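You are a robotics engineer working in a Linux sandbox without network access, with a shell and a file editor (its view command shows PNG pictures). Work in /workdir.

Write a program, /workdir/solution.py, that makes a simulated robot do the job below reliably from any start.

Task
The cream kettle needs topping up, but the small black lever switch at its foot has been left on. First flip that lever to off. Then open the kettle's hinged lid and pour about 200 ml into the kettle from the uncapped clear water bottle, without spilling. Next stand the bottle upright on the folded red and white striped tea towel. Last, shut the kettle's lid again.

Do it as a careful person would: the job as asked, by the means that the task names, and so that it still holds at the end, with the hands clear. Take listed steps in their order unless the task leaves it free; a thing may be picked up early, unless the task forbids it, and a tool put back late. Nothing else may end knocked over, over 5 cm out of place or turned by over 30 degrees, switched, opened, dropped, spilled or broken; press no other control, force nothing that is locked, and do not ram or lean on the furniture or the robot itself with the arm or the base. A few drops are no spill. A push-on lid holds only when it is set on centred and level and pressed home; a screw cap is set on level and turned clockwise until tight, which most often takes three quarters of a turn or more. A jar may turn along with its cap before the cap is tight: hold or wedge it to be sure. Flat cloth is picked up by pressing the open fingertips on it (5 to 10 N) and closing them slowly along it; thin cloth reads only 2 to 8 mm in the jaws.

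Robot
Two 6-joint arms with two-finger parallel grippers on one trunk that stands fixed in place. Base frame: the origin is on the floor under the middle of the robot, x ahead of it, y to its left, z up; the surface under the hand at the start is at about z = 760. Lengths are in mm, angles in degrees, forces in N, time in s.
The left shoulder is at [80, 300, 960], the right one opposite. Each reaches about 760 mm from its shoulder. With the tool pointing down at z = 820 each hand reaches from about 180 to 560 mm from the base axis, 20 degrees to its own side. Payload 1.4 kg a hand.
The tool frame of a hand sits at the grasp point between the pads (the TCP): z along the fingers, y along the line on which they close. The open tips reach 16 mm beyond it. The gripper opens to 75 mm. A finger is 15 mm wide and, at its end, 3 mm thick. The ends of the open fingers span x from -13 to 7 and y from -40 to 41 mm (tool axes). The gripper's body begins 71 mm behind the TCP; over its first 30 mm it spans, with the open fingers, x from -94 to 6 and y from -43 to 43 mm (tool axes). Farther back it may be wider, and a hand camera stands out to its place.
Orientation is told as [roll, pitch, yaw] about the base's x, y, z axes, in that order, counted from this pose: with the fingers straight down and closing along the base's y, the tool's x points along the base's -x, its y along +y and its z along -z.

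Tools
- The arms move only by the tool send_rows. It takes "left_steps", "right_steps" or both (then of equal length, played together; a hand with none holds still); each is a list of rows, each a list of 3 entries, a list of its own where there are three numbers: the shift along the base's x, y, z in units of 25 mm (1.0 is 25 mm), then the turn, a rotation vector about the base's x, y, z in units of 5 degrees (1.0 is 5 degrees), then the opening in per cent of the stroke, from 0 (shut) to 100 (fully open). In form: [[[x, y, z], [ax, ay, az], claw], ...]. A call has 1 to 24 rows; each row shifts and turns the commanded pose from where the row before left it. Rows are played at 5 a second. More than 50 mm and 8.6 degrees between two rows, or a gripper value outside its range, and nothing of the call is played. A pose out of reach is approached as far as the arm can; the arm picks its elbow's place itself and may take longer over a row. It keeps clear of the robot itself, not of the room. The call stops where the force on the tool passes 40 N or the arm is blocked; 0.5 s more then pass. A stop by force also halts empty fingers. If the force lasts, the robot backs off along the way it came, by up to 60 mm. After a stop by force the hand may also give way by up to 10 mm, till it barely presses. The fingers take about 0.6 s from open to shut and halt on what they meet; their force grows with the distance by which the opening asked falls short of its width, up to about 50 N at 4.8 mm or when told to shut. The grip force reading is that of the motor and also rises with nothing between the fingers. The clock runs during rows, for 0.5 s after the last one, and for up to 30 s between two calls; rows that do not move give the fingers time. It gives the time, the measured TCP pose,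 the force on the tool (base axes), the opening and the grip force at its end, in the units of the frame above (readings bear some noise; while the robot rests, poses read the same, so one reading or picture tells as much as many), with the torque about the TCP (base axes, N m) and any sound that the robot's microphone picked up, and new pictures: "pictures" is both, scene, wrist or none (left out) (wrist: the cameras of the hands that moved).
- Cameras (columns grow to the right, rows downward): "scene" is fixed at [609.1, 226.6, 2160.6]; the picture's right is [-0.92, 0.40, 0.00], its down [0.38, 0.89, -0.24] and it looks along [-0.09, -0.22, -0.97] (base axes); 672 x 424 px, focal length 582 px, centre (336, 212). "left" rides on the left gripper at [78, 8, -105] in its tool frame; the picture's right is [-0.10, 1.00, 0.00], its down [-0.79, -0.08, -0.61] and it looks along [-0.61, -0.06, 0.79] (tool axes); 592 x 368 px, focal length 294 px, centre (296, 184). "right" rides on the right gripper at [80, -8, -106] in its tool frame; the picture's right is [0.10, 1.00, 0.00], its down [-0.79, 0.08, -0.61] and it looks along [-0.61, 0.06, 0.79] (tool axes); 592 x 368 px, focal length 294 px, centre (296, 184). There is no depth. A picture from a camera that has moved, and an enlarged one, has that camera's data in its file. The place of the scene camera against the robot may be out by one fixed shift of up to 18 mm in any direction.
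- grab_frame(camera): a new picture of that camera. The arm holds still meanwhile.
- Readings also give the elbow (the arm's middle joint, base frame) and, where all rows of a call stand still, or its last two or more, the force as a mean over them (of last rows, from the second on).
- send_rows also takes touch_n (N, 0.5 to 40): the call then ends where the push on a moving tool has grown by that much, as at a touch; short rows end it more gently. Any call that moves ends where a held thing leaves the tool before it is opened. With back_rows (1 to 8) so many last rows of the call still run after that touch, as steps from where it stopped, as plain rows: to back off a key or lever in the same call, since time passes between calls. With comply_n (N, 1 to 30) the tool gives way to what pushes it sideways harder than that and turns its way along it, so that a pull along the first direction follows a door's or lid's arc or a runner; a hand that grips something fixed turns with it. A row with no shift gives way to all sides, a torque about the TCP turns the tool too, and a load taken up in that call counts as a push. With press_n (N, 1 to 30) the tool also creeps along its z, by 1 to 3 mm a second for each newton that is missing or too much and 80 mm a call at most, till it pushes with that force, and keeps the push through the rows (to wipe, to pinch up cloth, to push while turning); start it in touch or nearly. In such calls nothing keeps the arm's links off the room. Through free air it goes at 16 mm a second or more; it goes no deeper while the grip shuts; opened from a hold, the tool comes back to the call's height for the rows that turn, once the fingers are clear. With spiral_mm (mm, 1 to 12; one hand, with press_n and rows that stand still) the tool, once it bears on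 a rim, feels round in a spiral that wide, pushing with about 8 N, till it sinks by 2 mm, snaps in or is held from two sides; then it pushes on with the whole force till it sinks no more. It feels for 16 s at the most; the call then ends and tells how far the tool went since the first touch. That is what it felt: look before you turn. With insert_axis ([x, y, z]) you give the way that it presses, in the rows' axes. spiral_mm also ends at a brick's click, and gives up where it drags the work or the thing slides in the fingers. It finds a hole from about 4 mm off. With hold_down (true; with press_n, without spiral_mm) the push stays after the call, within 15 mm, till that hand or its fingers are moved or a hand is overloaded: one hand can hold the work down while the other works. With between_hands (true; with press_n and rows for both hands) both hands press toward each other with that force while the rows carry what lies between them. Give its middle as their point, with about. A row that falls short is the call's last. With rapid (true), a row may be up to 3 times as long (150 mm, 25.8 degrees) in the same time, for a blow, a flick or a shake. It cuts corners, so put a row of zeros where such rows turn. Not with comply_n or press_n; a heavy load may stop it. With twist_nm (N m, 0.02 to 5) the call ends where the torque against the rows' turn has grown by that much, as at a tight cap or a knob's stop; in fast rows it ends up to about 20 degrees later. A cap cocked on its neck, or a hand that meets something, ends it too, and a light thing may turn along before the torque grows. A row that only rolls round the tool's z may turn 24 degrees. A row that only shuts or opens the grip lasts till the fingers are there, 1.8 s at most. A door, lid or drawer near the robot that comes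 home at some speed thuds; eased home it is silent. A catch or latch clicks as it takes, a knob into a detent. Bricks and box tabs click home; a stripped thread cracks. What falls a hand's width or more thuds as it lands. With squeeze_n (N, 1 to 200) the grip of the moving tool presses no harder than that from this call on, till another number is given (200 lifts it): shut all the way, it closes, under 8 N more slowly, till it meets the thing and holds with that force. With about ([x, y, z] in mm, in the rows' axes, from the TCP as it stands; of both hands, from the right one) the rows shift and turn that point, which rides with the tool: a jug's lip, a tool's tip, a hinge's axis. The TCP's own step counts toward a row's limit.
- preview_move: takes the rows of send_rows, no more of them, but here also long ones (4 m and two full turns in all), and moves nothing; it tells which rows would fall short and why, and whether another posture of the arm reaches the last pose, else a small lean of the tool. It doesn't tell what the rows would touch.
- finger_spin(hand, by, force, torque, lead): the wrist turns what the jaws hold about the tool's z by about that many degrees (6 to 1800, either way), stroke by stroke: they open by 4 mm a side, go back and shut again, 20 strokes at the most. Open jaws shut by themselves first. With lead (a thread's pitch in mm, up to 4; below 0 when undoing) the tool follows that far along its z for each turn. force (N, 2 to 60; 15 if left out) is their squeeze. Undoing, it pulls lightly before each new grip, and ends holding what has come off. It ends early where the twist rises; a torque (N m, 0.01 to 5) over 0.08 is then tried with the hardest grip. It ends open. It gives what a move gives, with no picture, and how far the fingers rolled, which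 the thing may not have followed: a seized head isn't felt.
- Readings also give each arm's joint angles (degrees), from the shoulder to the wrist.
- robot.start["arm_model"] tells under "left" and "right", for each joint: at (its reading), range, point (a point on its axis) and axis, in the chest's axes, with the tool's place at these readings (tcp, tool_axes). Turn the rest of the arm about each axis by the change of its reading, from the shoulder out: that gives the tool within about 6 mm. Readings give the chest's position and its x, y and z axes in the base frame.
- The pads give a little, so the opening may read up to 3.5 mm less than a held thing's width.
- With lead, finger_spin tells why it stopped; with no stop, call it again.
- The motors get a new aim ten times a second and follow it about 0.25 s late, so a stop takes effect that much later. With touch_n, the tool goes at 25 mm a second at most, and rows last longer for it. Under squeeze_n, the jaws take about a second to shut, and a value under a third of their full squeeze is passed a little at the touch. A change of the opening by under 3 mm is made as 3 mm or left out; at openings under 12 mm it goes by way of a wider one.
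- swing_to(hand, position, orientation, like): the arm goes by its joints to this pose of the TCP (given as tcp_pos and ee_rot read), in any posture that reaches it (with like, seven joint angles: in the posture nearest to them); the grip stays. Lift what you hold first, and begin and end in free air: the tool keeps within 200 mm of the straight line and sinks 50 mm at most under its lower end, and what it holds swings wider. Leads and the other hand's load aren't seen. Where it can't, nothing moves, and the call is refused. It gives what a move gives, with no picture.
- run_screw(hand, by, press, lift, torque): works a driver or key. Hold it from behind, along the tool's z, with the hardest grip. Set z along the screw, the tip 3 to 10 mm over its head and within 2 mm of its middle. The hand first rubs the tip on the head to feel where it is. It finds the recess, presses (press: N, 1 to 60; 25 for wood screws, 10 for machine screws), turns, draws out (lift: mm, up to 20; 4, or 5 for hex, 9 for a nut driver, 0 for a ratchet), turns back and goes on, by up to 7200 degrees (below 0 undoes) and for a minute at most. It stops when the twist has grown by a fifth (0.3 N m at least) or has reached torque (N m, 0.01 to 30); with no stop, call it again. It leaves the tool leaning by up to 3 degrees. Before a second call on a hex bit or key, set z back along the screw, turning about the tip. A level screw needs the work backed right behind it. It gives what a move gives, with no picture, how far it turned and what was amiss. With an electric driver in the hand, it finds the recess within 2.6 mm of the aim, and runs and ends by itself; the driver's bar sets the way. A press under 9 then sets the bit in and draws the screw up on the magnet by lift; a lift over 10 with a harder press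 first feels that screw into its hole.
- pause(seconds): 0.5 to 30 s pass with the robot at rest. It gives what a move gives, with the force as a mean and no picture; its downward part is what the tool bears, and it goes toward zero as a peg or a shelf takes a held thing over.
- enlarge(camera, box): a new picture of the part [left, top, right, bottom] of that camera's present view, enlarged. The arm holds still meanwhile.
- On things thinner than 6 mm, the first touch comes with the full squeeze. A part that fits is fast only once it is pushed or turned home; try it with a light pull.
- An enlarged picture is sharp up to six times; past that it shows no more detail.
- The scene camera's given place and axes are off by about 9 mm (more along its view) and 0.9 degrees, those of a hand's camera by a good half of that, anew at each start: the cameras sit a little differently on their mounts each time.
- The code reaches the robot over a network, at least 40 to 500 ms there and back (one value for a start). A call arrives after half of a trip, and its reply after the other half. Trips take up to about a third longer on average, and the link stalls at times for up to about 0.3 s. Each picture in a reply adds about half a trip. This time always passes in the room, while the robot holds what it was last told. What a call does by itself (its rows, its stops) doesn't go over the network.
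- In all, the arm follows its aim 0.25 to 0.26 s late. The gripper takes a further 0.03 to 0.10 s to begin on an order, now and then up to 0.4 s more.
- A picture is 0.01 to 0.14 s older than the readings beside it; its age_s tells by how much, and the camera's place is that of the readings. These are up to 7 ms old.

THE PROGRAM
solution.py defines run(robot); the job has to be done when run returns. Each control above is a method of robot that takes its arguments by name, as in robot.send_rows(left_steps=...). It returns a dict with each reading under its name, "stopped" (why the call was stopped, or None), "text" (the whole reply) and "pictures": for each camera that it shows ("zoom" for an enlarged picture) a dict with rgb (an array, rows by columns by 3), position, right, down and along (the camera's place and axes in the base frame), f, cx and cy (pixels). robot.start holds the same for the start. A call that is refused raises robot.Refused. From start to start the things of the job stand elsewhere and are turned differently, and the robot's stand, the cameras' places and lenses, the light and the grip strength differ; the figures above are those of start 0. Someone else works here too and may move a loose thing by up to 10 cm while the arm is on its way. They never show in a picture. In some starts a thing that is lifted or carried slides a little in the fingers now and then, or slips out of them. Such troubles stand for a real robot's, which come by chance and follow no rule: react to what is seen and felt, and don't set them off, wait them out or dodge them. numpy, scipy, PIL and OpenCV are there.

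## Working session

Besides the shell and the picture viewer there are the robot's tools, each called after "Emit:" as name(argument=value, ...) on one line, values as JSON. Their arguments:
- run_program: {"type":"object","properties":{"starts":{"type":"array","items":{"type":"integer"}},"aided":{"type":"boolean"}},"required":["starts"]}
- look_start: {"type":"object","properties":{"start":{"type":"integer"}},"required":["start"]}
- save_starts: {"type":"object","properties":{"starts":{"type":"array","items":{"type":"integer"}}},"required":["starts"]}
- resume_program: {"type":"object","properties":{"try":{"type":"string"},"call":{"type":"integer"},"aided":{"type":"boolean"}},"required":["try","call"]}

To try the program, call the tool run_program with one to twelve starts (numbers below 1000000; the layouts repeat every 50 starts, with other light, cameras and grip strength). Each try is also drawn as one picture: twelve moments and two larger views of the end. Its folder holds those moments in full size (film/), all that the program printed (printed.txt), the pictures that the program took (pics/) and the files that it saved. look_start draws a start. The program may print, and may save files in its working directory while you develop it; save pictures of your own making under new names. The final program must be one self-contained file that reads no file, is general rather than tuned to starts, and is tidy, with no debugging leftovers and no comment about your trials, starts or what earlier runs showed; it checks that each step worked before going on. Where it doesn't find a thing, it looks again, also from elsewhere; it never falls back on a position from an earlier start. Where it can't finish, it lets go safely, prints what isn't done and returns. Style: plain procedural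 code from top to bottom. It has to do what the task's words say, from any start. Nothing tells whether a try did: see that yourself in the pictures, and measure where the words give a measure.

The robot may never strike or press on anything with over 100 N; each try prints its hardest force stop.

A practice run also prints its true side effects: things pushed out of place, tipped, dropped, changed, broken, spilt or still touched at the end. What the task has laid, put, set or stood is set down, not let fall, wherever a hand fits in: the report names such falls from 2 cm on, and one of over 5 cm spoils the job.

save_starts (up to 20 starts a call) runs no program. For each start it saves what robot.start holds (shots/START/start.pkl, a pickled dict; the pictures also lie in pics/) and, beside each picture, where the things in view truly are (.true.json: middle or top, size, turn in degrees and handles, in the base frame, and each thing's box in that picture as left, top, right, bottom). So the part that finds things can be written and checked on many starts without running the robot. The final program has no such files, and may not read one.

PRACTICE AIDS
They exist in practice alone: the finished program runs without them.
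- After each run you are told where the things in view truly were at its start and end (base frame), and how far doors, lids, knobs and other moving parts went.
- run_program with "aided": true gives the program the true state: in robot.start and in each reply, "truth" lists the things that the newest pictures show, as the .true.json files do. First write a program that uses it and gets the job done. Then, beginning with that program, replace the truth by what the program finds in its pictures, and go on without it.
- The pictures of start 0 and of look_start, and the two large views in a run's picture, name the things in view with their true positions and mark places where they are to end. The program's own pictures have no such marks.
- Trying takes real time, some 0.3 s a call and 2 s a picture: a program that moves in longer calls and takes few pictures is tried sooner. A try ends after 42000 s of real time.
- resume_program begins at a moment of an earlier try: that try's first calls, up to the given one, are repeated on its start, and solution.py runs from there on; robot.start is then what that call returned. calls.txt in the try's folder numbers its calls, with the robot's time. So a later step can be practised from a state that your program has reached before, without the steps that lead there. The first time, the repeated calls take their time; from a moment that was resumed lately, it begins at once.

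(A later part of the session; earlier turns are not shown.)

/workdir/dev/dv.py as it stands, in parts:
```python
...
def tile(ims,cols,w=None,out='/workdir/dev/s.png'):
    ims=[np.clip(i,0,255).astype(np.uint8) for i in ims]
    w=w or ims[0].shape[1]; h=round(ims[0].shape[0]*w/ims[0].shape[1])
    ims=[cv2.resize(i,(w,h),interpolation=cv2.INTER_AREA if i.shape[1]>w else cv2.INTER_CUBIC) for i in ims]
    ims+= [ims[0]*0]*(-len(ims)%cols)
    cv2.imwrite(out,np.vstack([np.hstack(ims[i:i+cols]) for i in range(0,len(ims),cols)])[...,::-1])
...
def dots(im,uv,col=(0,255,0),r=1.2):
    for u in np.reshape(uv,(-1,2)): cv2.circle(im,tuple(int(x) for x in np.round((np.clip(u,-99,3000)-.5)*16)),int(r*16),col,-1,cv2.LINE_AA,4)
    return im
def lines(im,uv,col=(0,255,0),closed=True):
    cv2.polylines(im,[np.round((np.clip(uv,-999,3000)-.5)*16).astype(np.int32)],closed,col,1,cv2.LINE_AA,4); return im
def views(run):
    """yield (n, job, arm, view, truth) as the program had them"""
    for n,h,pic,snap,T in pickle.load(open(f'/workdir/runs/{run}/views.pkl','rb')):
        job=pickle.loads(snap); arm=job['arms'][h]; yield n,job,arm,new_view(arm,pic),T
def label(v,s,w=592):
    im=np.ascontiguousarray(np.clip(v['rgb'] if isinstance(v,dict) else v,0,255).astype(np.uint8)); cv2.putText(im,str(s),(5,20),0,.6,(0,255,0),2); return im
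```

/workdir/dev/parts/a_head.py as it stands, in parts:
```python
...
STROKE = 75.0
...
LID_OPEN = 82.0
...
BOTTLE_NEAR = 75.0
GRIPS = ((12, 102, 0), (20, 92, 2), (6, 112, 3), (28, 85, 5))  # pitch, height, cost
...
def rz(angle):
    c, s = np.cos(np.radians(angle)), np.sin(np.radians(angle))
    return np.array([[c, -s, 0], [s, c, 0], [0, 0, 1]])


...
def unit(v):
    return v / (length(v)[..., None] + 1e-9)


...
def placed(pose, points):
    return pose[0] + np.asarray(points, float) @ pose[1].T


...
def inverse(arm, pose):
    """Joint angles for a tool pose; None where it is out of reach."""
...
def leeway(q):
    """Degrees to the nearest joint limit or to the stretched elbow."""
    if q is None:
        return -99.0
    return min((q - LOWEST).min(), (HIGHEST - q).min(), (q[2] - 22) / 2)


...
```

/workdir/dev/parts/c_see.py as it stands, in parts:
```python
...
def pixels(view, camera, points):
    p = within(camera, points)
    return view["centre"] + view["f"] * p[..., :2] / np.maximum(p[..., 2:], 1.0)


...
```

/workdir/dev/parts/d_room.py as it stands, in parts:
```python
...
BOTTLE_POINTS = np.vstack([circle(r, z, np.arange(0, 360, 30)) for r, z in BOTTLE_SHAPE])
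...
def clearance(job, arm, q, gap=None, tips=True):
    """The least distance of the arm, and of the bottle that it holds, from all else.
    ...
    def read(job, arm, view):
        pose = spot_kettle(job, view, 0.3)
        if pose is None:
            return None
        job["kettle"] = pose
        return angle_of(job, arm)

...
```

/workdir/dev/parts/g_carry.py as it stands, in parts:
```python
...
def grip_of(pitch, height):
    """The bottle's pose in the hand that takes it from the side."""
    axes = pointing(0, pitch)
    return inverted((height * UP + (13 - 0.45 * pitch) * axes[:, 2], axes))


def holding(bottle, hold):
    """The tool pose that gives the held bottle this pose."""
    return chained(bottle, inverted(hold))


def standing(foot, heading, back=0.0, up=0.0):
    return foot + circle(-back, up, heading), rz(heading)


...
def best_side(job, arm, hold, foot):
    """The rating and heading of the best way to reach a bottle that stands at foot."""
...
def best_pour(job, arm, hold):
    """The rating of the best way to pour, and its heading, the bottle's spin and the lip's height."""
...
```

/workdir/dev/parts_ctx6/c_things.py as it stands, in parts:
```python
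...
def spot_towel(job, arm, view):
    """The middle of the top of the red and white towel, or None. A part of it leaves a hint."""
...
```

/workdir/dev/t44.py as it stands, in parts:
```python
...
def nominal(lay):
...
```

```bash
cd /workdir/dev && export OMP_NUM_THREADS=1 && cat > t63.py <<'E'
from t44 import *
lay=[l for l in L if l[0]==3][0]; job=nominal(lay); job['lid']=LID_OPEN
print({t['name']:t.get('centre') for t in (lay[5].values() if isinstance(lay[5],dict) else lay[5])})
print({h:a['home'] for h,a in job['arms'].items()})
for pitch,height,cost in GRIPS:
    hold=grip_of(pitch,height)
    for h,a in job['arms'].items():
        s=[]
        for name in('bottle','towel'):
            foot=job[name]; offs=(0,0),(0,45),(BOTTLE_NEAR,15)
            lee=[(min(leeway(inverse(a,holding(standing(foot,hd,*o),hold))) for o in offs),hd) for hd in range(-180,180,8)]
            ok=[(hd,round(l),round(min(clearance(job,dict(a,hold=hold),inverse(a,holding(standing(foot,hd,*o),hold)),STROKE) for o in offs))) for l,hd in lee if l>0]
            s.append(f"{name} {ok[::2]}")
        print(pitch,h,*s,sep='\n   ')
    print('   pour',best_pour(job,job['arms']['left'],hold))
E
python3 t63.py; python3 -c "
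import cv2,numpy as np,glob
fs=sorted(glob.glob('/workdir/shots/3/pics/*.png')); print(fs)
ims=[cv2.imread(f) for f in fs]; ims=[cv2.resize(i,(672,424)) for i in ims]
cv2.imwrite('/workdir/dev/s.png',np.vstack([np.hstack(ims[:2]),np.hstack([ims[2],ims[2]*0])]))"
```

```text
{'kettle switch': [438.0, 346.0, 789.0], 'kettle lid': [470.0, 450.0, 975.0], 'water bottle': [161.0, 554.0, 866.0], 'kettle': [489.0, 430.0, 874.0], 'folded tea towel': [234.0, 209.0, 768.0], 'teaspoon': [467.0, 297.0, 767.0], 'kettle base': [467.0, 453.0, 771.0], 'lid': [530.0, -35.0, 913.0], 'coffee jar': [530.0, -35.0, 841.0], 'dial': [587.0, 92.0, 808.0], 'kitchen timer': [587.0, 92.0, 777.0], 'kettle cord': [581.0, 569.0, 791.0], 'sponge': [707.0, 127.0, 776.0], 'spray bottle trigger': [769.0, 240.0, 985.0], 'spray bottle': [799.0, 219.0, 895.0]}
{'left': array([-0.2, 26.6, 93.1, 60. ,  0.4,  0.4]), 'right': array([11.8, 26.3, 93.9, 59.9,  0.3, 11.7])}
12
   left
   bottle [(28, 5, 3)]
   towel []
12
   right
   bottle []
   towel [(4, 10, -24), (20, 18, -24), (36, 35, -24), (52, 31, -23), (68, 26, -23), (84, 28, 16), (100, 38, 24), (116, 24, 22), (132, 11, 23)]
   pour (np.float64(9.78510002669698), (np.float64(282.0), 75, 75))
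20
   left
   bottle [(20, 4, 18), (36, 3, -17), (108, 8, 8)]
   towel []
20
   right
   bottle []
   towel [(4, 15, -24), (20, 24, -24), (36, 39, -24), (52, 42, -22), (68, 37, -22), (84, 39, 15), (100, 44, 21), (116, 29, 20), (132, 19, 20)]
   pour (np.float64(10.81012581675003), (np.float64(326.0), 90, 75))
6
   left
   bottle []
   towel []
6
   right
   bottle []
   towel [(12, 7, -24), (28, 23, -24), (44, 24, -21), (60, 17, -19), (76, 16, -9), (92, 20, 29), (108, 31, 29), (124, 12, 29)]
   pour (np.float64(9.889786985024749), (np.float64(337.0), 90, 75))
28
   left
   bottle [(12, 3, 16), (28, 13, -7), (44, 3, -24), (100, 7, -8), (116, 18, 16)]
   towel []
28
   right
   bottle []
   towel [(4, 16, -24), (20, 31, -24), (36, 39, -24), (52, 43, -24), (68, 42, -24), (84, 44, 14), (100, 41, 19), (116, 35, 19), (132, 24, 17)]
   pour (10.5, (np.float64(282.0), 75, 75))
['/workdir/shots/3/pics/000_left.png', '/workdir/shots/3/pics/000_right.png', '/workdir/shots/3/pics/000_scene.png']
```

View /workdir/dev/s.png

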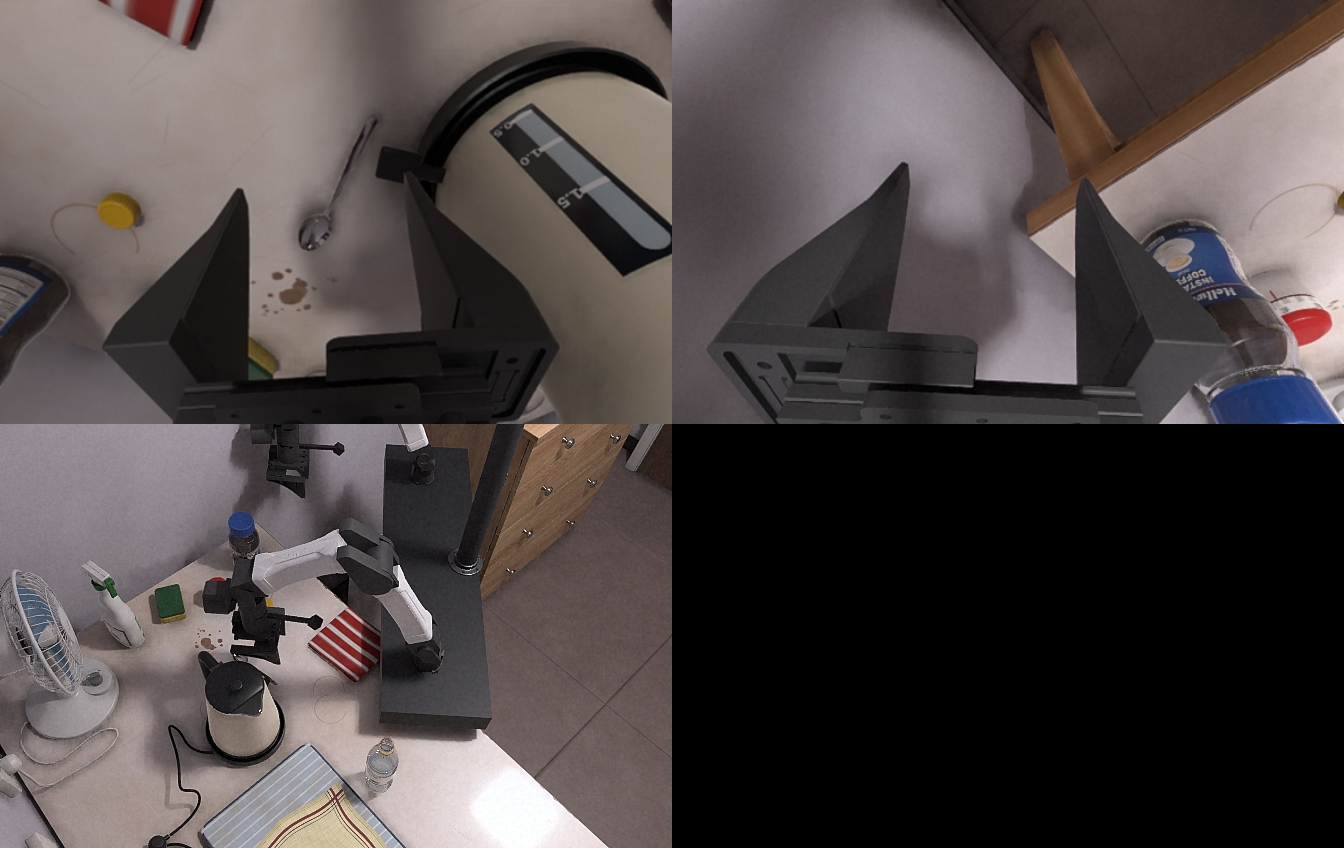

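```bash
cd /workdir/dev && export OMP_NUM_THREADS=1 && cat > t63.py <<'E'
from t44 import *
lay=[l for l in L if l[0]==3][0]; job=nominal(lay); job['lid']=LID_OPEN; a=job['arms']['left']
T=lay[5].values() if isinstance(lay[5],dict) else lay[5]
print([t for t in T if 'towel' in t['name']])
out=unit((job['towel']-a['root'])*[1,1,0])
for pitch,height in((20,92),(28,85),(35,75),(42,62)):
    hold=grip_of(pitch,height)
    P=placed(hold,BOTTLE_POINTS); print(pitch,'bottle pts in body zone',P[(P[:,0]>-100)][:,2].min().round(),'bottle',best_side(job,a,hold,job['bottle']))
    for d in(0,15,30,45):
        foot=job['towel']+d*out; offs=(0,0),(0,45),(BOTTLE_NEAR,15)
        lee=[(min(leeway(inverse(a,holding(standing(foot,hd,*o),hold))) for o in offs),hd) for hd in range(-180,180,8)]
        ok=[(hd,round(l),round(min(clearance(job,dict(a,hold=hold),inverse(a,holding(standing(foot,hd,*o),hold)),STROKE) for o in offs))) for l,hd in lee if l>-4]
        print('   ',d,ok[::2],inverse(a,holding(standing(foot,max(lee)[1]),hold)),np.round(max(lee)))
E
python3 t63.py
```

```text
[{'name': 'folded tea towel', 'centre': [234.0, 209.0, 768.0], 'size': [158.0, 164.0, 17.0], 'yaw': 51.0, 'tilt': 0, 'foot_top_z': [759.0, 777.0], 'box': [308, 183, 381, 258]}]
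20 bottle pts in body zone -55.0 bottle (np.float64(5.634417659739199), 116)
    0 [] [-65.6 -59.6 182.5   4.5  55.8 -32.4] [-22.  -4.]
    15 [] [  5.8 -46.5 182.4 -11.5 -52.6  28.5] [ -7. -52.]
    30 [(-60, -1, -22)] [  6.1 -26.7 176.2 -17.5 -59.2  37.7] [ -1. -60.]
    45 [(-68, 0, -3), (4, -1, -22)] [-60.5 -15.3 168.5 -12.8  63.7 -47.3] [ 1. 12.]
28 bottle pts in body zone -67.0 bottle (np.float64(16.762057773761484), 20)
    0 [(-52, -2, -66)] [  4.8 -54.1 177.4  10.9 -47.6  35.7] [ -2. -52.]
    15 [(-68, -4, -21), (-52, -2, -54), (4, 2, -24)] [  5.1 -34.9 172.3   4.2 -53.2  45.3] [  3. -60.]
    30 [(-68, 6, -8), (-52, -1, -37), (4, 3, -24), (20, -4, -24)] [-59.4 -21.9 165.9   5.1  56.8 -54.4] [ 7. 12.]
    45 [(-76, 2, 23), (-60, 5, -18), (-44, -3, -66), (-4, 0, -24), (12, 10, -24)] [  1.7 -17.4 163.9   0.3 -55.9  51.7] [ 11. -68.]
35 bottle pts in body zone -80.0 bottle (np.float64(12.147578260153892), 20)
    0 [(-68, 0, -16), (-52, 1, -55), (-36, -4, -75), (-12, -2, -25), (4, 4, -25)] [  3.4 -38.6 170.5  15.5 -47.1  48.9] [  5. -60.]
    15 [(-76, 0, 2), (-60, 5, -16), (-44, -1, -55), (-20, -3, -30), (-4, 1, -25), (12, 10, -25)] [-57.8 -25.7 165.   14.5  50.2 -57.3] [10. 12.]
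    30 [(-84, -2, 33), (-68, 12, -10), (-52, 3, -22), (-36, -2, -101), (-12, 0, -25), (4, 6, -25), (20, 8, -25)] [  0.  -21.1 163.    9.9 -49.4  54.9] [ 12. -68.]
    45 [(-84, 3, 42), (-68, 14, 3), (-52, 5, -16), (-36, 0, -100), (-20, 0, -25), (-4, 4, -25), (12, 13, -25), (28, 4, -23)] [-54.5 -11.5 156.   14.6  52.1 -64.2] [14. 20.]
42 bottle pts in body zone -96.0 bottle (np.float64(10.290916708702113), 132)
    0 [(-84, -3, 10), (-68, 10, -11), (-52, 3, -38), (-36, -1, -90), (-12, 0, -26), (4, 6, -26), (20, 5, -26)] [  0.1 -27.4 164.6  20.3 -43.6  59.1] [ 10. -68.]
    15 [(-84, 2, 21), (-68, 12, -11), (-52, 4, -26), (-36, 1, -101), (-12, 2, -26), (4, 7, -26), (20, 11, -26)] [ -2.5 -23.3 163.1  15.5 -42.5  55.7] [ 12. -68.]
    30 [(-92, -1, 35), (-76, 16, 15), (-60, 10, -11), (-44, 4, -68), (-28, 2, -77), (-12, 4, -26), (4, 9, -26), (20, 17, -26), (36, 0, -26)] [-52.1 -14.  156.9  18.2  45.  -64.2] [17. 20.]
    45 [(-92, 3, 45), (-76, 21, 25), (-60, 12, -11), (-44, 5, -61), (-28, 2, -71), (-12, 4, -26), (4, 11, -26), (20, 20, -26), (36, 3, -20)] [ -4.9 -10.2 154.3  16.1 -44.7  62.9] [ 21. -76.]
```

```bash
cd /workdir/runs && for s in 2 6 7 16 22 41 35; do echo "== $s"; grep -E "find towel|set_down" 027_start$s/out.txt | cut -c1-130; done; cd ../dev; cat > t64.py <<'E'
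from dv import *
import re
ims=[]
for s in (7,16,35,41):
    run=f'027_start{s}'; txt=open(f'/workdir/runs/{run}/out.txt').read()
    a,b=[(int(m[1]),int(m[2])) for m in re.finditer(r'(\d+)-\s*(\d+)\s+\d+ find towel',txt)][1]
    last=None
    for n,job,arm,v,T in views(run):
        if a<=n<=b: last=(n,job,arm,v,T)
    n,job,arm,v,T=last; t=T['folded tea towel']; im=label(v,f'{s} {n}')
    c=np.array(t['centre']); R=rz(t['yaw']); w,h,_=t['size']
    lines(im,pixels(v,v['camera'],c+np.array([[x*w/2,y*h/2,8] for x,y in((1,1),(1,-1),(-1,-1),(-1,1))])@R.T))
    p=spot_towel(job,arm,v); dots(im,pixels(v,v['camera'],p),(0,0,255),4); print(s,p-c,t['size']); ims.append(im)
tile(ims,2,592)
E
python3 t64.py
```

```text
== 2
 39- 45   130 find towel [357.5 -12.2 777. ] true [352.0, -23.0, 768.0]
264-269   670 find towel [356.4 -19.7 777. ] true [352.0, -23.0, 768.0]
269-279   694 set_down [361.6 -11.3 785.8] foot [356.4 -19.7 777. ]
283-288   721 find towel [355.5 -18.5 777. ] true [353.0, -22.0, 768.0]
== 6
 51- 57   151 find towel [350.2 -73.2 777. ] true [353.0, -75.0, 768.0]
236-239   561 find towel [345.1 -75.1 777. ] true [353.0, -75.0, 768.0]
239-249   585 set_down [349.5 -70.8 780.4] foot [345.1 -75.1 777. ]
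253-256   602 find towel [345.  -70.5 777. ] true [353.0, -75.0, 768.0]
== 7
 40- 46   120 find towel [355.3 -65.6 777. ] true [365.0, -66.0, 768.0]
225-230   525 find towel [356.4 -70.1 777. ] true [365.0, -66.0, 768.0]
230-241   547 set_down [358.1 -62.9 783.1] foot [356.4 -70.1 777. ]
245-248   564 find towel [357.8 -65.2 777. ] true [365.0, -66.0, 768.0]
== 16
 40- 46   123 find towel [385.5 -29.5 777. ] true [379.0, -32.0, 768.0]
230-233   531 find towel [373.  -36.4 777. ] true [379.0, -32.0, 768.0]
233-242   550 set_down [374.8 -32.7 780.9] foot [373.  -36.4 777. ]
246-251   574 find towel [372.9 -35.2 777. ] true [379.0, -32.0, 768.0]
== 22
 38- 41    96 find towel [380.7  -4.4 777. ] true [393.0, -7.0, 768.0]
223-226   499 find towel [382.1  -6.9 777. ] true [393.0, -7.0, 768.0]
226-237   521 set_down [387.   -3.5 780.5] foot [382.1  -6.9 777. ]
241-244   537 find towel [389.   -3.6 777. ] true [393.0, -7.0, 768.0]
== 41
 51- 70   184 find towel [ 287.2 -134.9  777. ] true [289.0, -130.0, 768.0]
236-241   602 find towel [ 287.1 -136.9  777. ] true [289.0, -130.0, 768.0]
241-251   626 set_down [ 288.8 -143.   783.6] foot [ 287.1 -136.9  777. ]
255-258   645 find towel [ 288.3 -125.3  777. ] true [289.0, -130.0, 768.0]
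== 35
 84- 87   190 find towel [362.9 -30.7 777. ] true [368.0, -31.0, 768.0]
263-266   590 find towel [356.  -37.8 777. ] true [368.0, -31.0, 768.0]
266-278   613 set_down [356.4 -35.4 780.6] foot [356.  -37.8 777. ]
282-285   631 find towel [355.  -37.1 777. ] true [368.0, -31.0, 768.0]
7 [-8.6 -4.1  9. ] [158.0, 164.0, 17.0]
16 [-6.  -4.4  9. ] [158.0, 164.0, 17.0]
35 [-12.   -6.8   9. ] [158.0, 164.0, 17.0]
41 [-1.9 -6.9  9. ] [158.0, 164.0, 17.0]
```

View /workdir/dev/s.png

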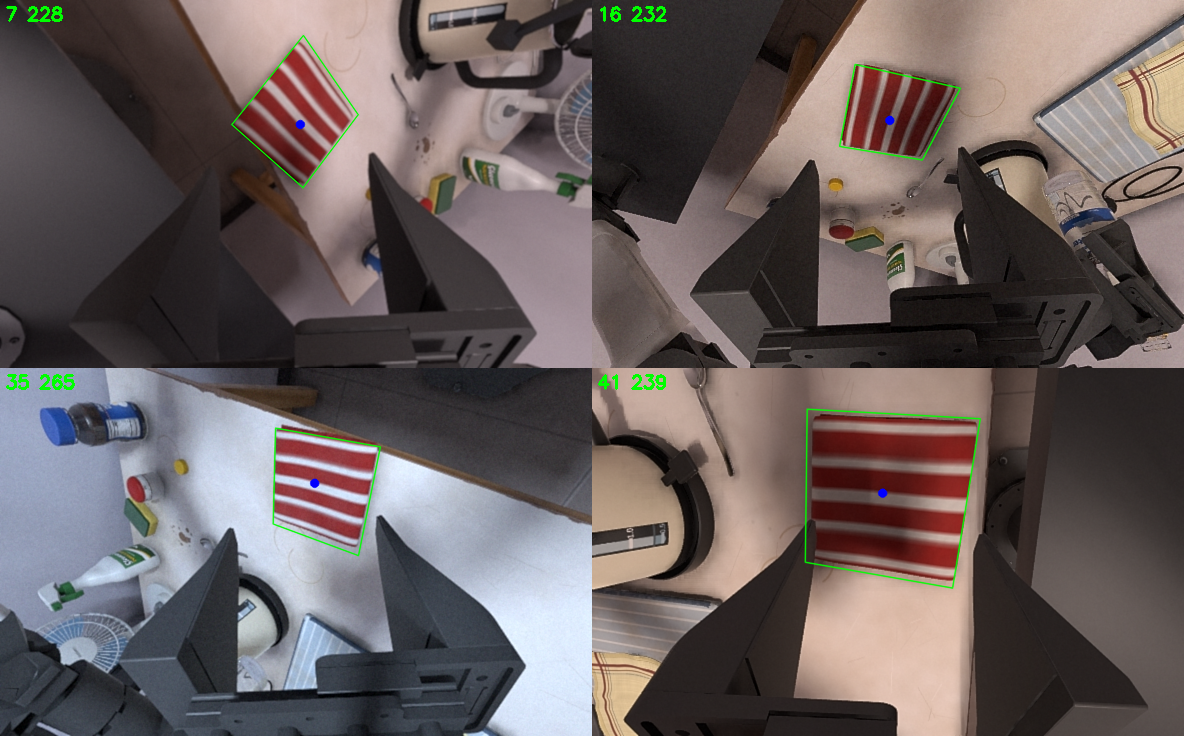

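```bash
cd /workdir/dev && wc -l parts/*.py && cat parts/a_head.py parts/b_move.py
```

```text
  270 parts/a_head.py
  106 parts/b_move.py
  313 parts/c_see.py
  117 parts/c_things.py
  345 parts/d_room.py
   64 parts/e_lever.py
  128 parts/f_lid.py
  272 parts/g_carry.py
   41 parts/h_run.py
 1656 total
"""Switch the kettle off, top it up from the bottle, stand the bottle on the towel, shut the lid.

Lengths are in mm and angles in degrees. Everything is found with the two hand cameras.
"""
import itertools

import cv2
import numpy as np
from scipy.optimize import least_squares
from scipy.sparse.csgraph import dijkstra
from scipy.spatial.transform import Rotation

TABLE = 760.0
UP = np.array([0.0, 0.0, 1.0])
NO_PUSH = np.zeros(3)

# The arms
SIDES = {"left": 1.0, "right": -1.0}
LOWEST = np.array([-148.0, -88, 2, -88, -88, -118])
HIGHEST = np.array([148.0, 118, 175, 88, 88, 118])
FRICTION_LAG = np.array([0.18, 0.43, 0.42, 0.34, 0.26, 0.29])
STIFFNESS = np.radians([80.0, 80, 80, 12, 12, 12])
BACKLASH = np.array([0.12, 0.06, 0.02, 0.02, 0.02, 0.0])
WRIST_TO_TCP = np.array([44.0, 0, 166.3])
TOOL_DOWN = np.diag([-1.0, 1, -1])
TOOL_AHEAD = np.array([[0.0, 0, 1], [0, 1, 0], [-1, 0, 0]])
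STROKE = 75.0
OUT_OF_REACH = "out of reach"

# The kettle, from the middle of its foot, with x toward the spout
RIM = 212.0
HINGE = np.array([-62.0, 0, 214])
KNOB = np.array([11.0, 0, 236.7])
LID_AJAR = 3.0
LID_OPEN = 82.0
LEVER_BEARING = 120.0
LEVER_PIVOT = np.array([73.0, 0, 38])
LEVER_ON = 14.0
HOOK_GAP = 46.0
KNOB_GAP = 42.0

# The bottle, from the middle of its foot, and the towel
RING = 198.0
LIP = np.array([12.0, 0, 213])
BOTTLE_NEAR = 75.0
GRIPS = ((12, 102, 0), (20, 92, 2), (6, 112, 3), (28, 85, 5))  # pitch, height, cost
TOWEL_TOP = 17.0

# Pouring, in grams or ml: what the bottle holds back at each tilt follows from its shape
WANTED = 200.0
BOTTLE_MASS = 58.0
HELD_BACK = (21, 43, 76, 116, 205, 297, 341, 381, 412, 434, 450, 473, 487, 497)
AT_TILT = (97, 95, 93, 91, 87, 83, 81, 79, 77, 75, 73, 69, 65, 59)
STILL_RUNNING = 14.0


class Unfinished(Exception):
    """The job cannot go on."""


class Slipped(Unfinished):
    """The bottle has left the hand."""


# ---------------------------------------------------------------- geometry

def rx(angle):
    c, s = np.cos(np.radians(angle)), np.sin(np.radians(angle))
    return np.array([[1, 0, 0], [0, c, -s], [0, s, c]])


def ry(angle):
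    c, s = np.cos(np.radians(angle)), np.sin(np.radians(angle))
    return np.array([[c, 0, s], [0, 1, 0], [-s, 0, c]])


def rz(angle):
    c, s = np.cos(np.radians(angle)), np.sin(np.radians(angle))
    return np.array([[c, -s, 0], [s, c, 0], [0, 0, 1]])


def turn_by(vector):
    return Rotation.from_rotvec(np.radians(vector)).as_matrix()


def turn_of(matrix):
    return np.degrees(Rotation.from_matrix(matrix).as_rotvec())


def length(v):
    return np.linalg.norm(v, axis=-1)


def unit(v):
    return v / (length(v)[..., None] + 1e-9)


def bearing(v):
    return np.degrees(np.arctan2(v[1], v[0]))


def elevation(v):
    return bearing([length(v[:2]), v[2]])


def wrapped(angle):
    return (angle + 180) % 360 - 180


def pointing(heading, pitch, roll=0.0):
    """Tool axes with the fingers along a heading, pitched below the level."""
    return rz(heading) @ ry(pitch) @ TOOL_AHEAD @ rz(roll)


def circle(radius, height, angles):
    a = np.radians(angles)
    return np.stack(np.broadcast_arrays(radius * np.cos(a), radius * np.sin(a), height), -1)


def placed(pose, points):
    return pose[0] + np.asarray(points, float) @ pose[1].T


def within(pose, points):
    return (np.asarray(points, float) - pose[0]) @ pose[1]


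def chained(outer, inner):
    return placed(outer, inner[0]), outer[1] @ inner[1]


def inverted(pose):
    return -pose[0] @ pose[1], pose[1].T


def shifted(pose, by):
    return pose[0] + by, pose[1]


def backed(pose, distance):
    return pose[0] - distance * pose[1][:, 2], pose[1]


def between(start, end, count):
    turn = turn_of(end[1] @ start[1].T)
    return [(start[0] + t * (end[0] - start[0]), turn_by(t * turn) @ start[1])
            for t in np.linspace(0, 1, count + 1)[1:]]


# ---------------------------------------------------------------- arm model

def links(arm, q):
    """The tool's pose, and the places of shoulder, elbow and the two wrist joints."""
    swing = rz(q[0])
    shoulder = arm["root"] + 20 * swing[:, 0]
    elbow = shoulder + swing @ ry(q[1]) @ [0, 0, 264.0]
    wrist = elbow + swing @ ry(q[1] + q[2] - 90) @ [245, 0, 60.0]
    bent = swing @ ry(q[1] + q[2] + q[3] - 90)
    palm = wrist + 74 * bent[:, 0]
    axes = bent @ rz(q[4]) @ TOOL_AHEAD @ rz(q[5])
    return (palm + axes @ arm["tcp"], axes), (shoulder, elbow, wrist, palm)


def forward(arm, q):
    return links(arm, q)[0]


def inverse(arm, pose):
    """Joint angles for a tool pose; None where it is out of reach."""
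    palm = pose[0] - pose[1] @ arm["tcp"] - arm["root"]
    swing = bearing(palm)
    axes = rz(-swing) @ pose[1]
    sideways = np.degrees(np.arcsin(np.clip(axes[1, 2], -1, 1)))
    pitch = bearing([axes[0, 2], -axes[2, 2]])
    roll = bearing((pointing(0, pitch) @ rx(-sideways)).T @ axes[:, 0])
    out = np.hypot(palm[0], palm[1]) - 20 - 74 * np.cos(np.radians(pitch))
    up = palm[2] + 74 * np.sin(np.radians(pitch))
    forearm = np.hypot(245, 60)
    cosine = (out ** 2 + up ** 2 - 264 ** 2 - forearm ** 2) / (2 * 264 * forearm)
    if abs(cosine) > 1:
        return None
    bend = np.arccos(cosine)
    lean = bearing([up, out]) - bearing([264 + forearm * cosine, forearm * np.sin(bend)])
    elbow = np.degrees(bend) + bearing([245, 60])
    return np.array([swing, lean, elbow, pitch + 90 - lean - elbow, sideways, roll])


def leeway(q):
    """Degrees to the nearest joint limit or to the stretched elbow."""
    if q is None:
        return -99.0
    return min((q - LOWEST).min(), (HIGHEST - q).min(), (q[2] - 22) / 2)


def joint_axes(arm, q):
    (_, axes), (_, elbow, wrist, palm) = links(arm, q)
    across = rz(q[0])[:, 1]
    lines = np.array([UP, across, across, across, np.cross(unit(palm - wrist), across), axes[:, 2]])
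    return lines, np.array([arm["root"], arm["root"] + 20 * rz(q[0])[:, 0], elbow, wrist, palm, palm])


def weight_torques(arm, q):
    """Torque in N m that the arm's own weight and its load put on each joint."""
    (tcp, axes), (shoulder, elbow, wrist, palm) = links(arm, q)
    lines, pivots = joint_axes(arm, q)
    masses = np.array([1.3, 1.0, 0.45, 0.4, 0.75, arm["load"]])
    places = np.array([(shoulder + elbow) / 2, (elbow + wrist) / 2, palm, palm + 20 * axes[:, 2],
                       palm + axes @ [15, 0, 80], tcp])
    carried = np.array([1, 2, 3, 4, 5, 5]) >= np.arange(6)[:, None]
    moments = (carried * masses) @ places - (carried @ masses)[:, None] * pivots
    return (np.cross(moments, -9.81e-3 * UP) * lines).sum(1)


def give_under(arm, q, force, point):
    """How far the joints must be commanded beyond q for the hand to push with a force at a point."""
    lines, pivots = joint_axes(arm, q)
    return (np.cross((point - pivots) / 1000, force) * lines).sum(1) / STIFFNESS


def give_to_load(arm, q, load):
    return give_under(arm, q, 9.81 * load * UP, forward(arm, q)[0])


def misreading(arm, q):
    """How far the joints truly lie from their readings."""
    return arm["offsets"] + arm["flex"] * weight_torques(arm, q)


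def joints_now(arm):
    return arm["read"] + misreading(arm, arm["read"]) + arm["slack"]


def tool_now(arm):
    return forward(arm, joints_now(arm))


def read_pose(reply, hand):
    axes = Rotation.from_euler("xyz", reply[hand + "_ee_rot"], degrees=True).as_matrix()
    return np.array(reply[hand + "_tcp_pos"], float), axes @ TOOL_DOWN


def camera_axes(picture):
    u, _, v = np.linalg.svd(np.array([picture["right"], picture["down"], picture["along"]]).T)
    return u @ v


def new_arm(robot, hand):
    """An arm as it truly is; under "told" is the arm that readings and commands stand for."""
    tool = read_pose(robot.start, hand)
    picture = robot.start["pictures"][hand]
    told = dict(root=np.array([60, 300 * SIDES[hand], 960.0]), tcp=WRIST_TO_TCP)
    arm = dict(told, told=told, hand=hand, side=SIDES[hand], home=inverse(told, tool), aim=tool, adrift=False,
               sag=np.zeros(6), way=np.zeros(6), extra=np.zeros(6), opening=STROKE, load=0.0, hold=None,
               offsets=np.zeros(6), flex=np.zeros(6), slack=np.zeros(6), skew=np.zeros(3), views=[], kettle=None,
               mount=chained(inverted(tool), (np.array(picture["position"]), camera_axes(picture))),
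               brightest=picture["rgb"].max(2), tint=None)
    take_readings(arm, robot.start)
    return arm


def take_readings(arm, reply):
    hand = arm["hand"]
    read = inverse(arm["told"], read_pose(reply, hand))
    moved = read - arm.get("read", read)
    arm["slack"] = np.clip(arm["slack"] - moved * (abs(moved) > 0.1), -BACKLASH, BACKLASH)
    arm["read"] = read
    arm["gap"] = reply[hand + "_finger_gap"]
    arm["posture"] = reply[hand + "_joint angles"]
    arm["resting"] = arm_points(arm, joints_now(arm), arm["gap"], hold=arm["hold"])


# ---------------------------------------------------------------- moving

def send(job, arm, poses, **options):
    """Play commanded poses as rows. Returns why the call was stopped, or None."""
    rows, last = [], arm["aim"]
    for pose in poses:
        rows.append([((pose[0] - last[0]) / 25).tolist(), (turn_of(pose[1] @ last[1].T) / 5).tolist(),
                     100 * arm["opening"] / STROKE])
        last = pose
    reply = job["robot"].send_rows(**{arm["hand"] + "_steps": rows}, **options)
    for each in job["arms"].values():
        take_readings(each, reply)
    job["clicked"] |= "click" in reply["text"]
    arm["aim"] = read_pose(reply, arm["hand"]) if reply["stopped"] else last
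    arm["adrift"] |= bool(reply["stopped"]) or OUT_OF_REACH in reply["text"]
    if OUT_OF_REACH in reply["text"] and not reply["stopped"]:
        command = forward(arm["told"], arm["read"] + arm["sag"] + give_to_load(arm, arm["read"], arm["load"]))
        if length(command[0] - last[0]) > 25:
            arm["aim"] = command
        return OUT_OF_REACH
    return reply["stopped"]


def confirm_aim(job, arm):
    """After rows that were stopped or fell short the command is not known exactly: give it anew as a whole."""
    if arm["adrift"]:
        angles = Rotation.from_matrix(arm["aim"][1] @ TOOL_DOWN).as_euler("xyz", degrees=True)
        take_readings(arm, job["robot"].swing_to(hand=arm["hand"], position=arm["aim"][0].tolist(),
                                                 orientation=angles.tolist(), like=arm["posture"]))
        arm["adrift"] = False


def eased(arm, commands, speed):
    """The rows, call by call, that ease in and out along a chain of joint commands."""
    fine = np.array([a + t * (b - a) for a, b in zip(commands, commands[1:]) for t in (0, .25, .5, .75)]
                    + [commands[-1]])
    poses = [forward(arm, q) for q in fine]
    steps = [max(length(b[0] - a[0]), 5.8 * length(turn_of(b[1] @ a[1].T))) + 1e-6
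             for a, b in zip(poses, poses[1:])]
    run = np.r_[0, np.cumsum(steps)]
    calls = int(np.ceil(1.5 * run[-1] / speed / 23))
    count = int(np.ceil(1.5 * run[-1] / speed / calls)) + 1
    t = np.arange(1, count + 1) / count
    marks = run[-1] * (np.arange(calls)[:, None] + t * t * (3 - 2 * t)) / calls
    return np.stack([np.interp(marks, run, column) for column in fine.T], -1)


def follow(job, arm, path, speed=40.0, push=None, load=None):
    """Move through true joint angles, with the commands ahead of the friction.

    speed is the longest row in mm; with None each posture is one row. push is the force to end with
    where the hand is in touch with something; such a move learns nothing about the joints' sag. load
    is the mass that the hand bears at the end. Returns why the move was stopped, or None.
    """
    wanted = np.array([arm["read"]] + [q - misreading(arm, q) - arm["slack"] for q in path])
    ways, way = [arm["way"]], arm["way"]
    for step in np.diff(wanted, axis=0):
        way = np.clip(way + step / 0.2, -1, 1)
        ways.append(way)
    commands = wanted + arm["sag"] + FRICTION_LAG * np.array(ways)
    loads = np.linspace(arm["load"], arm["load"] if load is None else load, len(commands))[1:]
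    commands[1:] += [give_to_load(arm, q, mass) for q, mass in zip(path, loads)]
    arm["load"] = loads[-1]
    extra = np.zeros(6) if push is None else give_under(arm, path[-1], push, forward(arm, path[-1])[0])
    commands += np.linspace(arm["extra"], extra, len(commands))
    commands[0] = inverse(arm["told"], arm["aim"])
    for rows in [commands[1:]] if speed is None else eased(arm, commands, speed):
        stopped = send(job, arm, [forward(arm["told"], q) for q in rows])
        if stopped:
            arm.update(sag=np.zeros(6), way=np.zeros(6), extra=np.zeros(6))
            return stopped
    arm["way"], arm["extra"] = way, extra
    if push is None:
        arm["sag"] = np.clip(arm["sag"] + 0.7 * (wanted[-1] - arm["read"]), -8, 8)
    return None


def solved(arm, poses):
    path = [inverse(arm, pose) for pose in poses]
    if min(map(leeway, path)) < -3:
        raise Unfinished("the %s arm cannot reach far enough" % arm["hand"])
    return path


def glide(job, arm, pose, speed=15.0, **options):
    """Move the tool in a straight line."""
    now = tool_now(arm)
    count = 1 + int(max(length(pose[0] - now[0]) / 15, length(turn_of(pose[1] @ now[1].T)) / 5))
    return follow(job, arm, solved(arm, between(now, pose, count)), speed, **options)


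def reach(job, arm, pose, speed=10.0, tolerance=1.5):
    """Glide to a pose and correct until the tool rests there. Returns whether it came near."""
    for attempt in range(6):
        now = tool_now(arm)
        miss = max(length(pose[0] - now[0]), 2 * length(turn_of(pose[1] @ now[1].T)))
        if miss < tolerance or attempt == 5 or glide(job, arm, pose, speed if attempt == 0 else 6):
            break
    return miss < tolerance + 4


def set_fingers(job, arm, opening, **options):
    arm["opening"] = opening
    send(job, arm, [arm["aim"]] * 4, **options)
```

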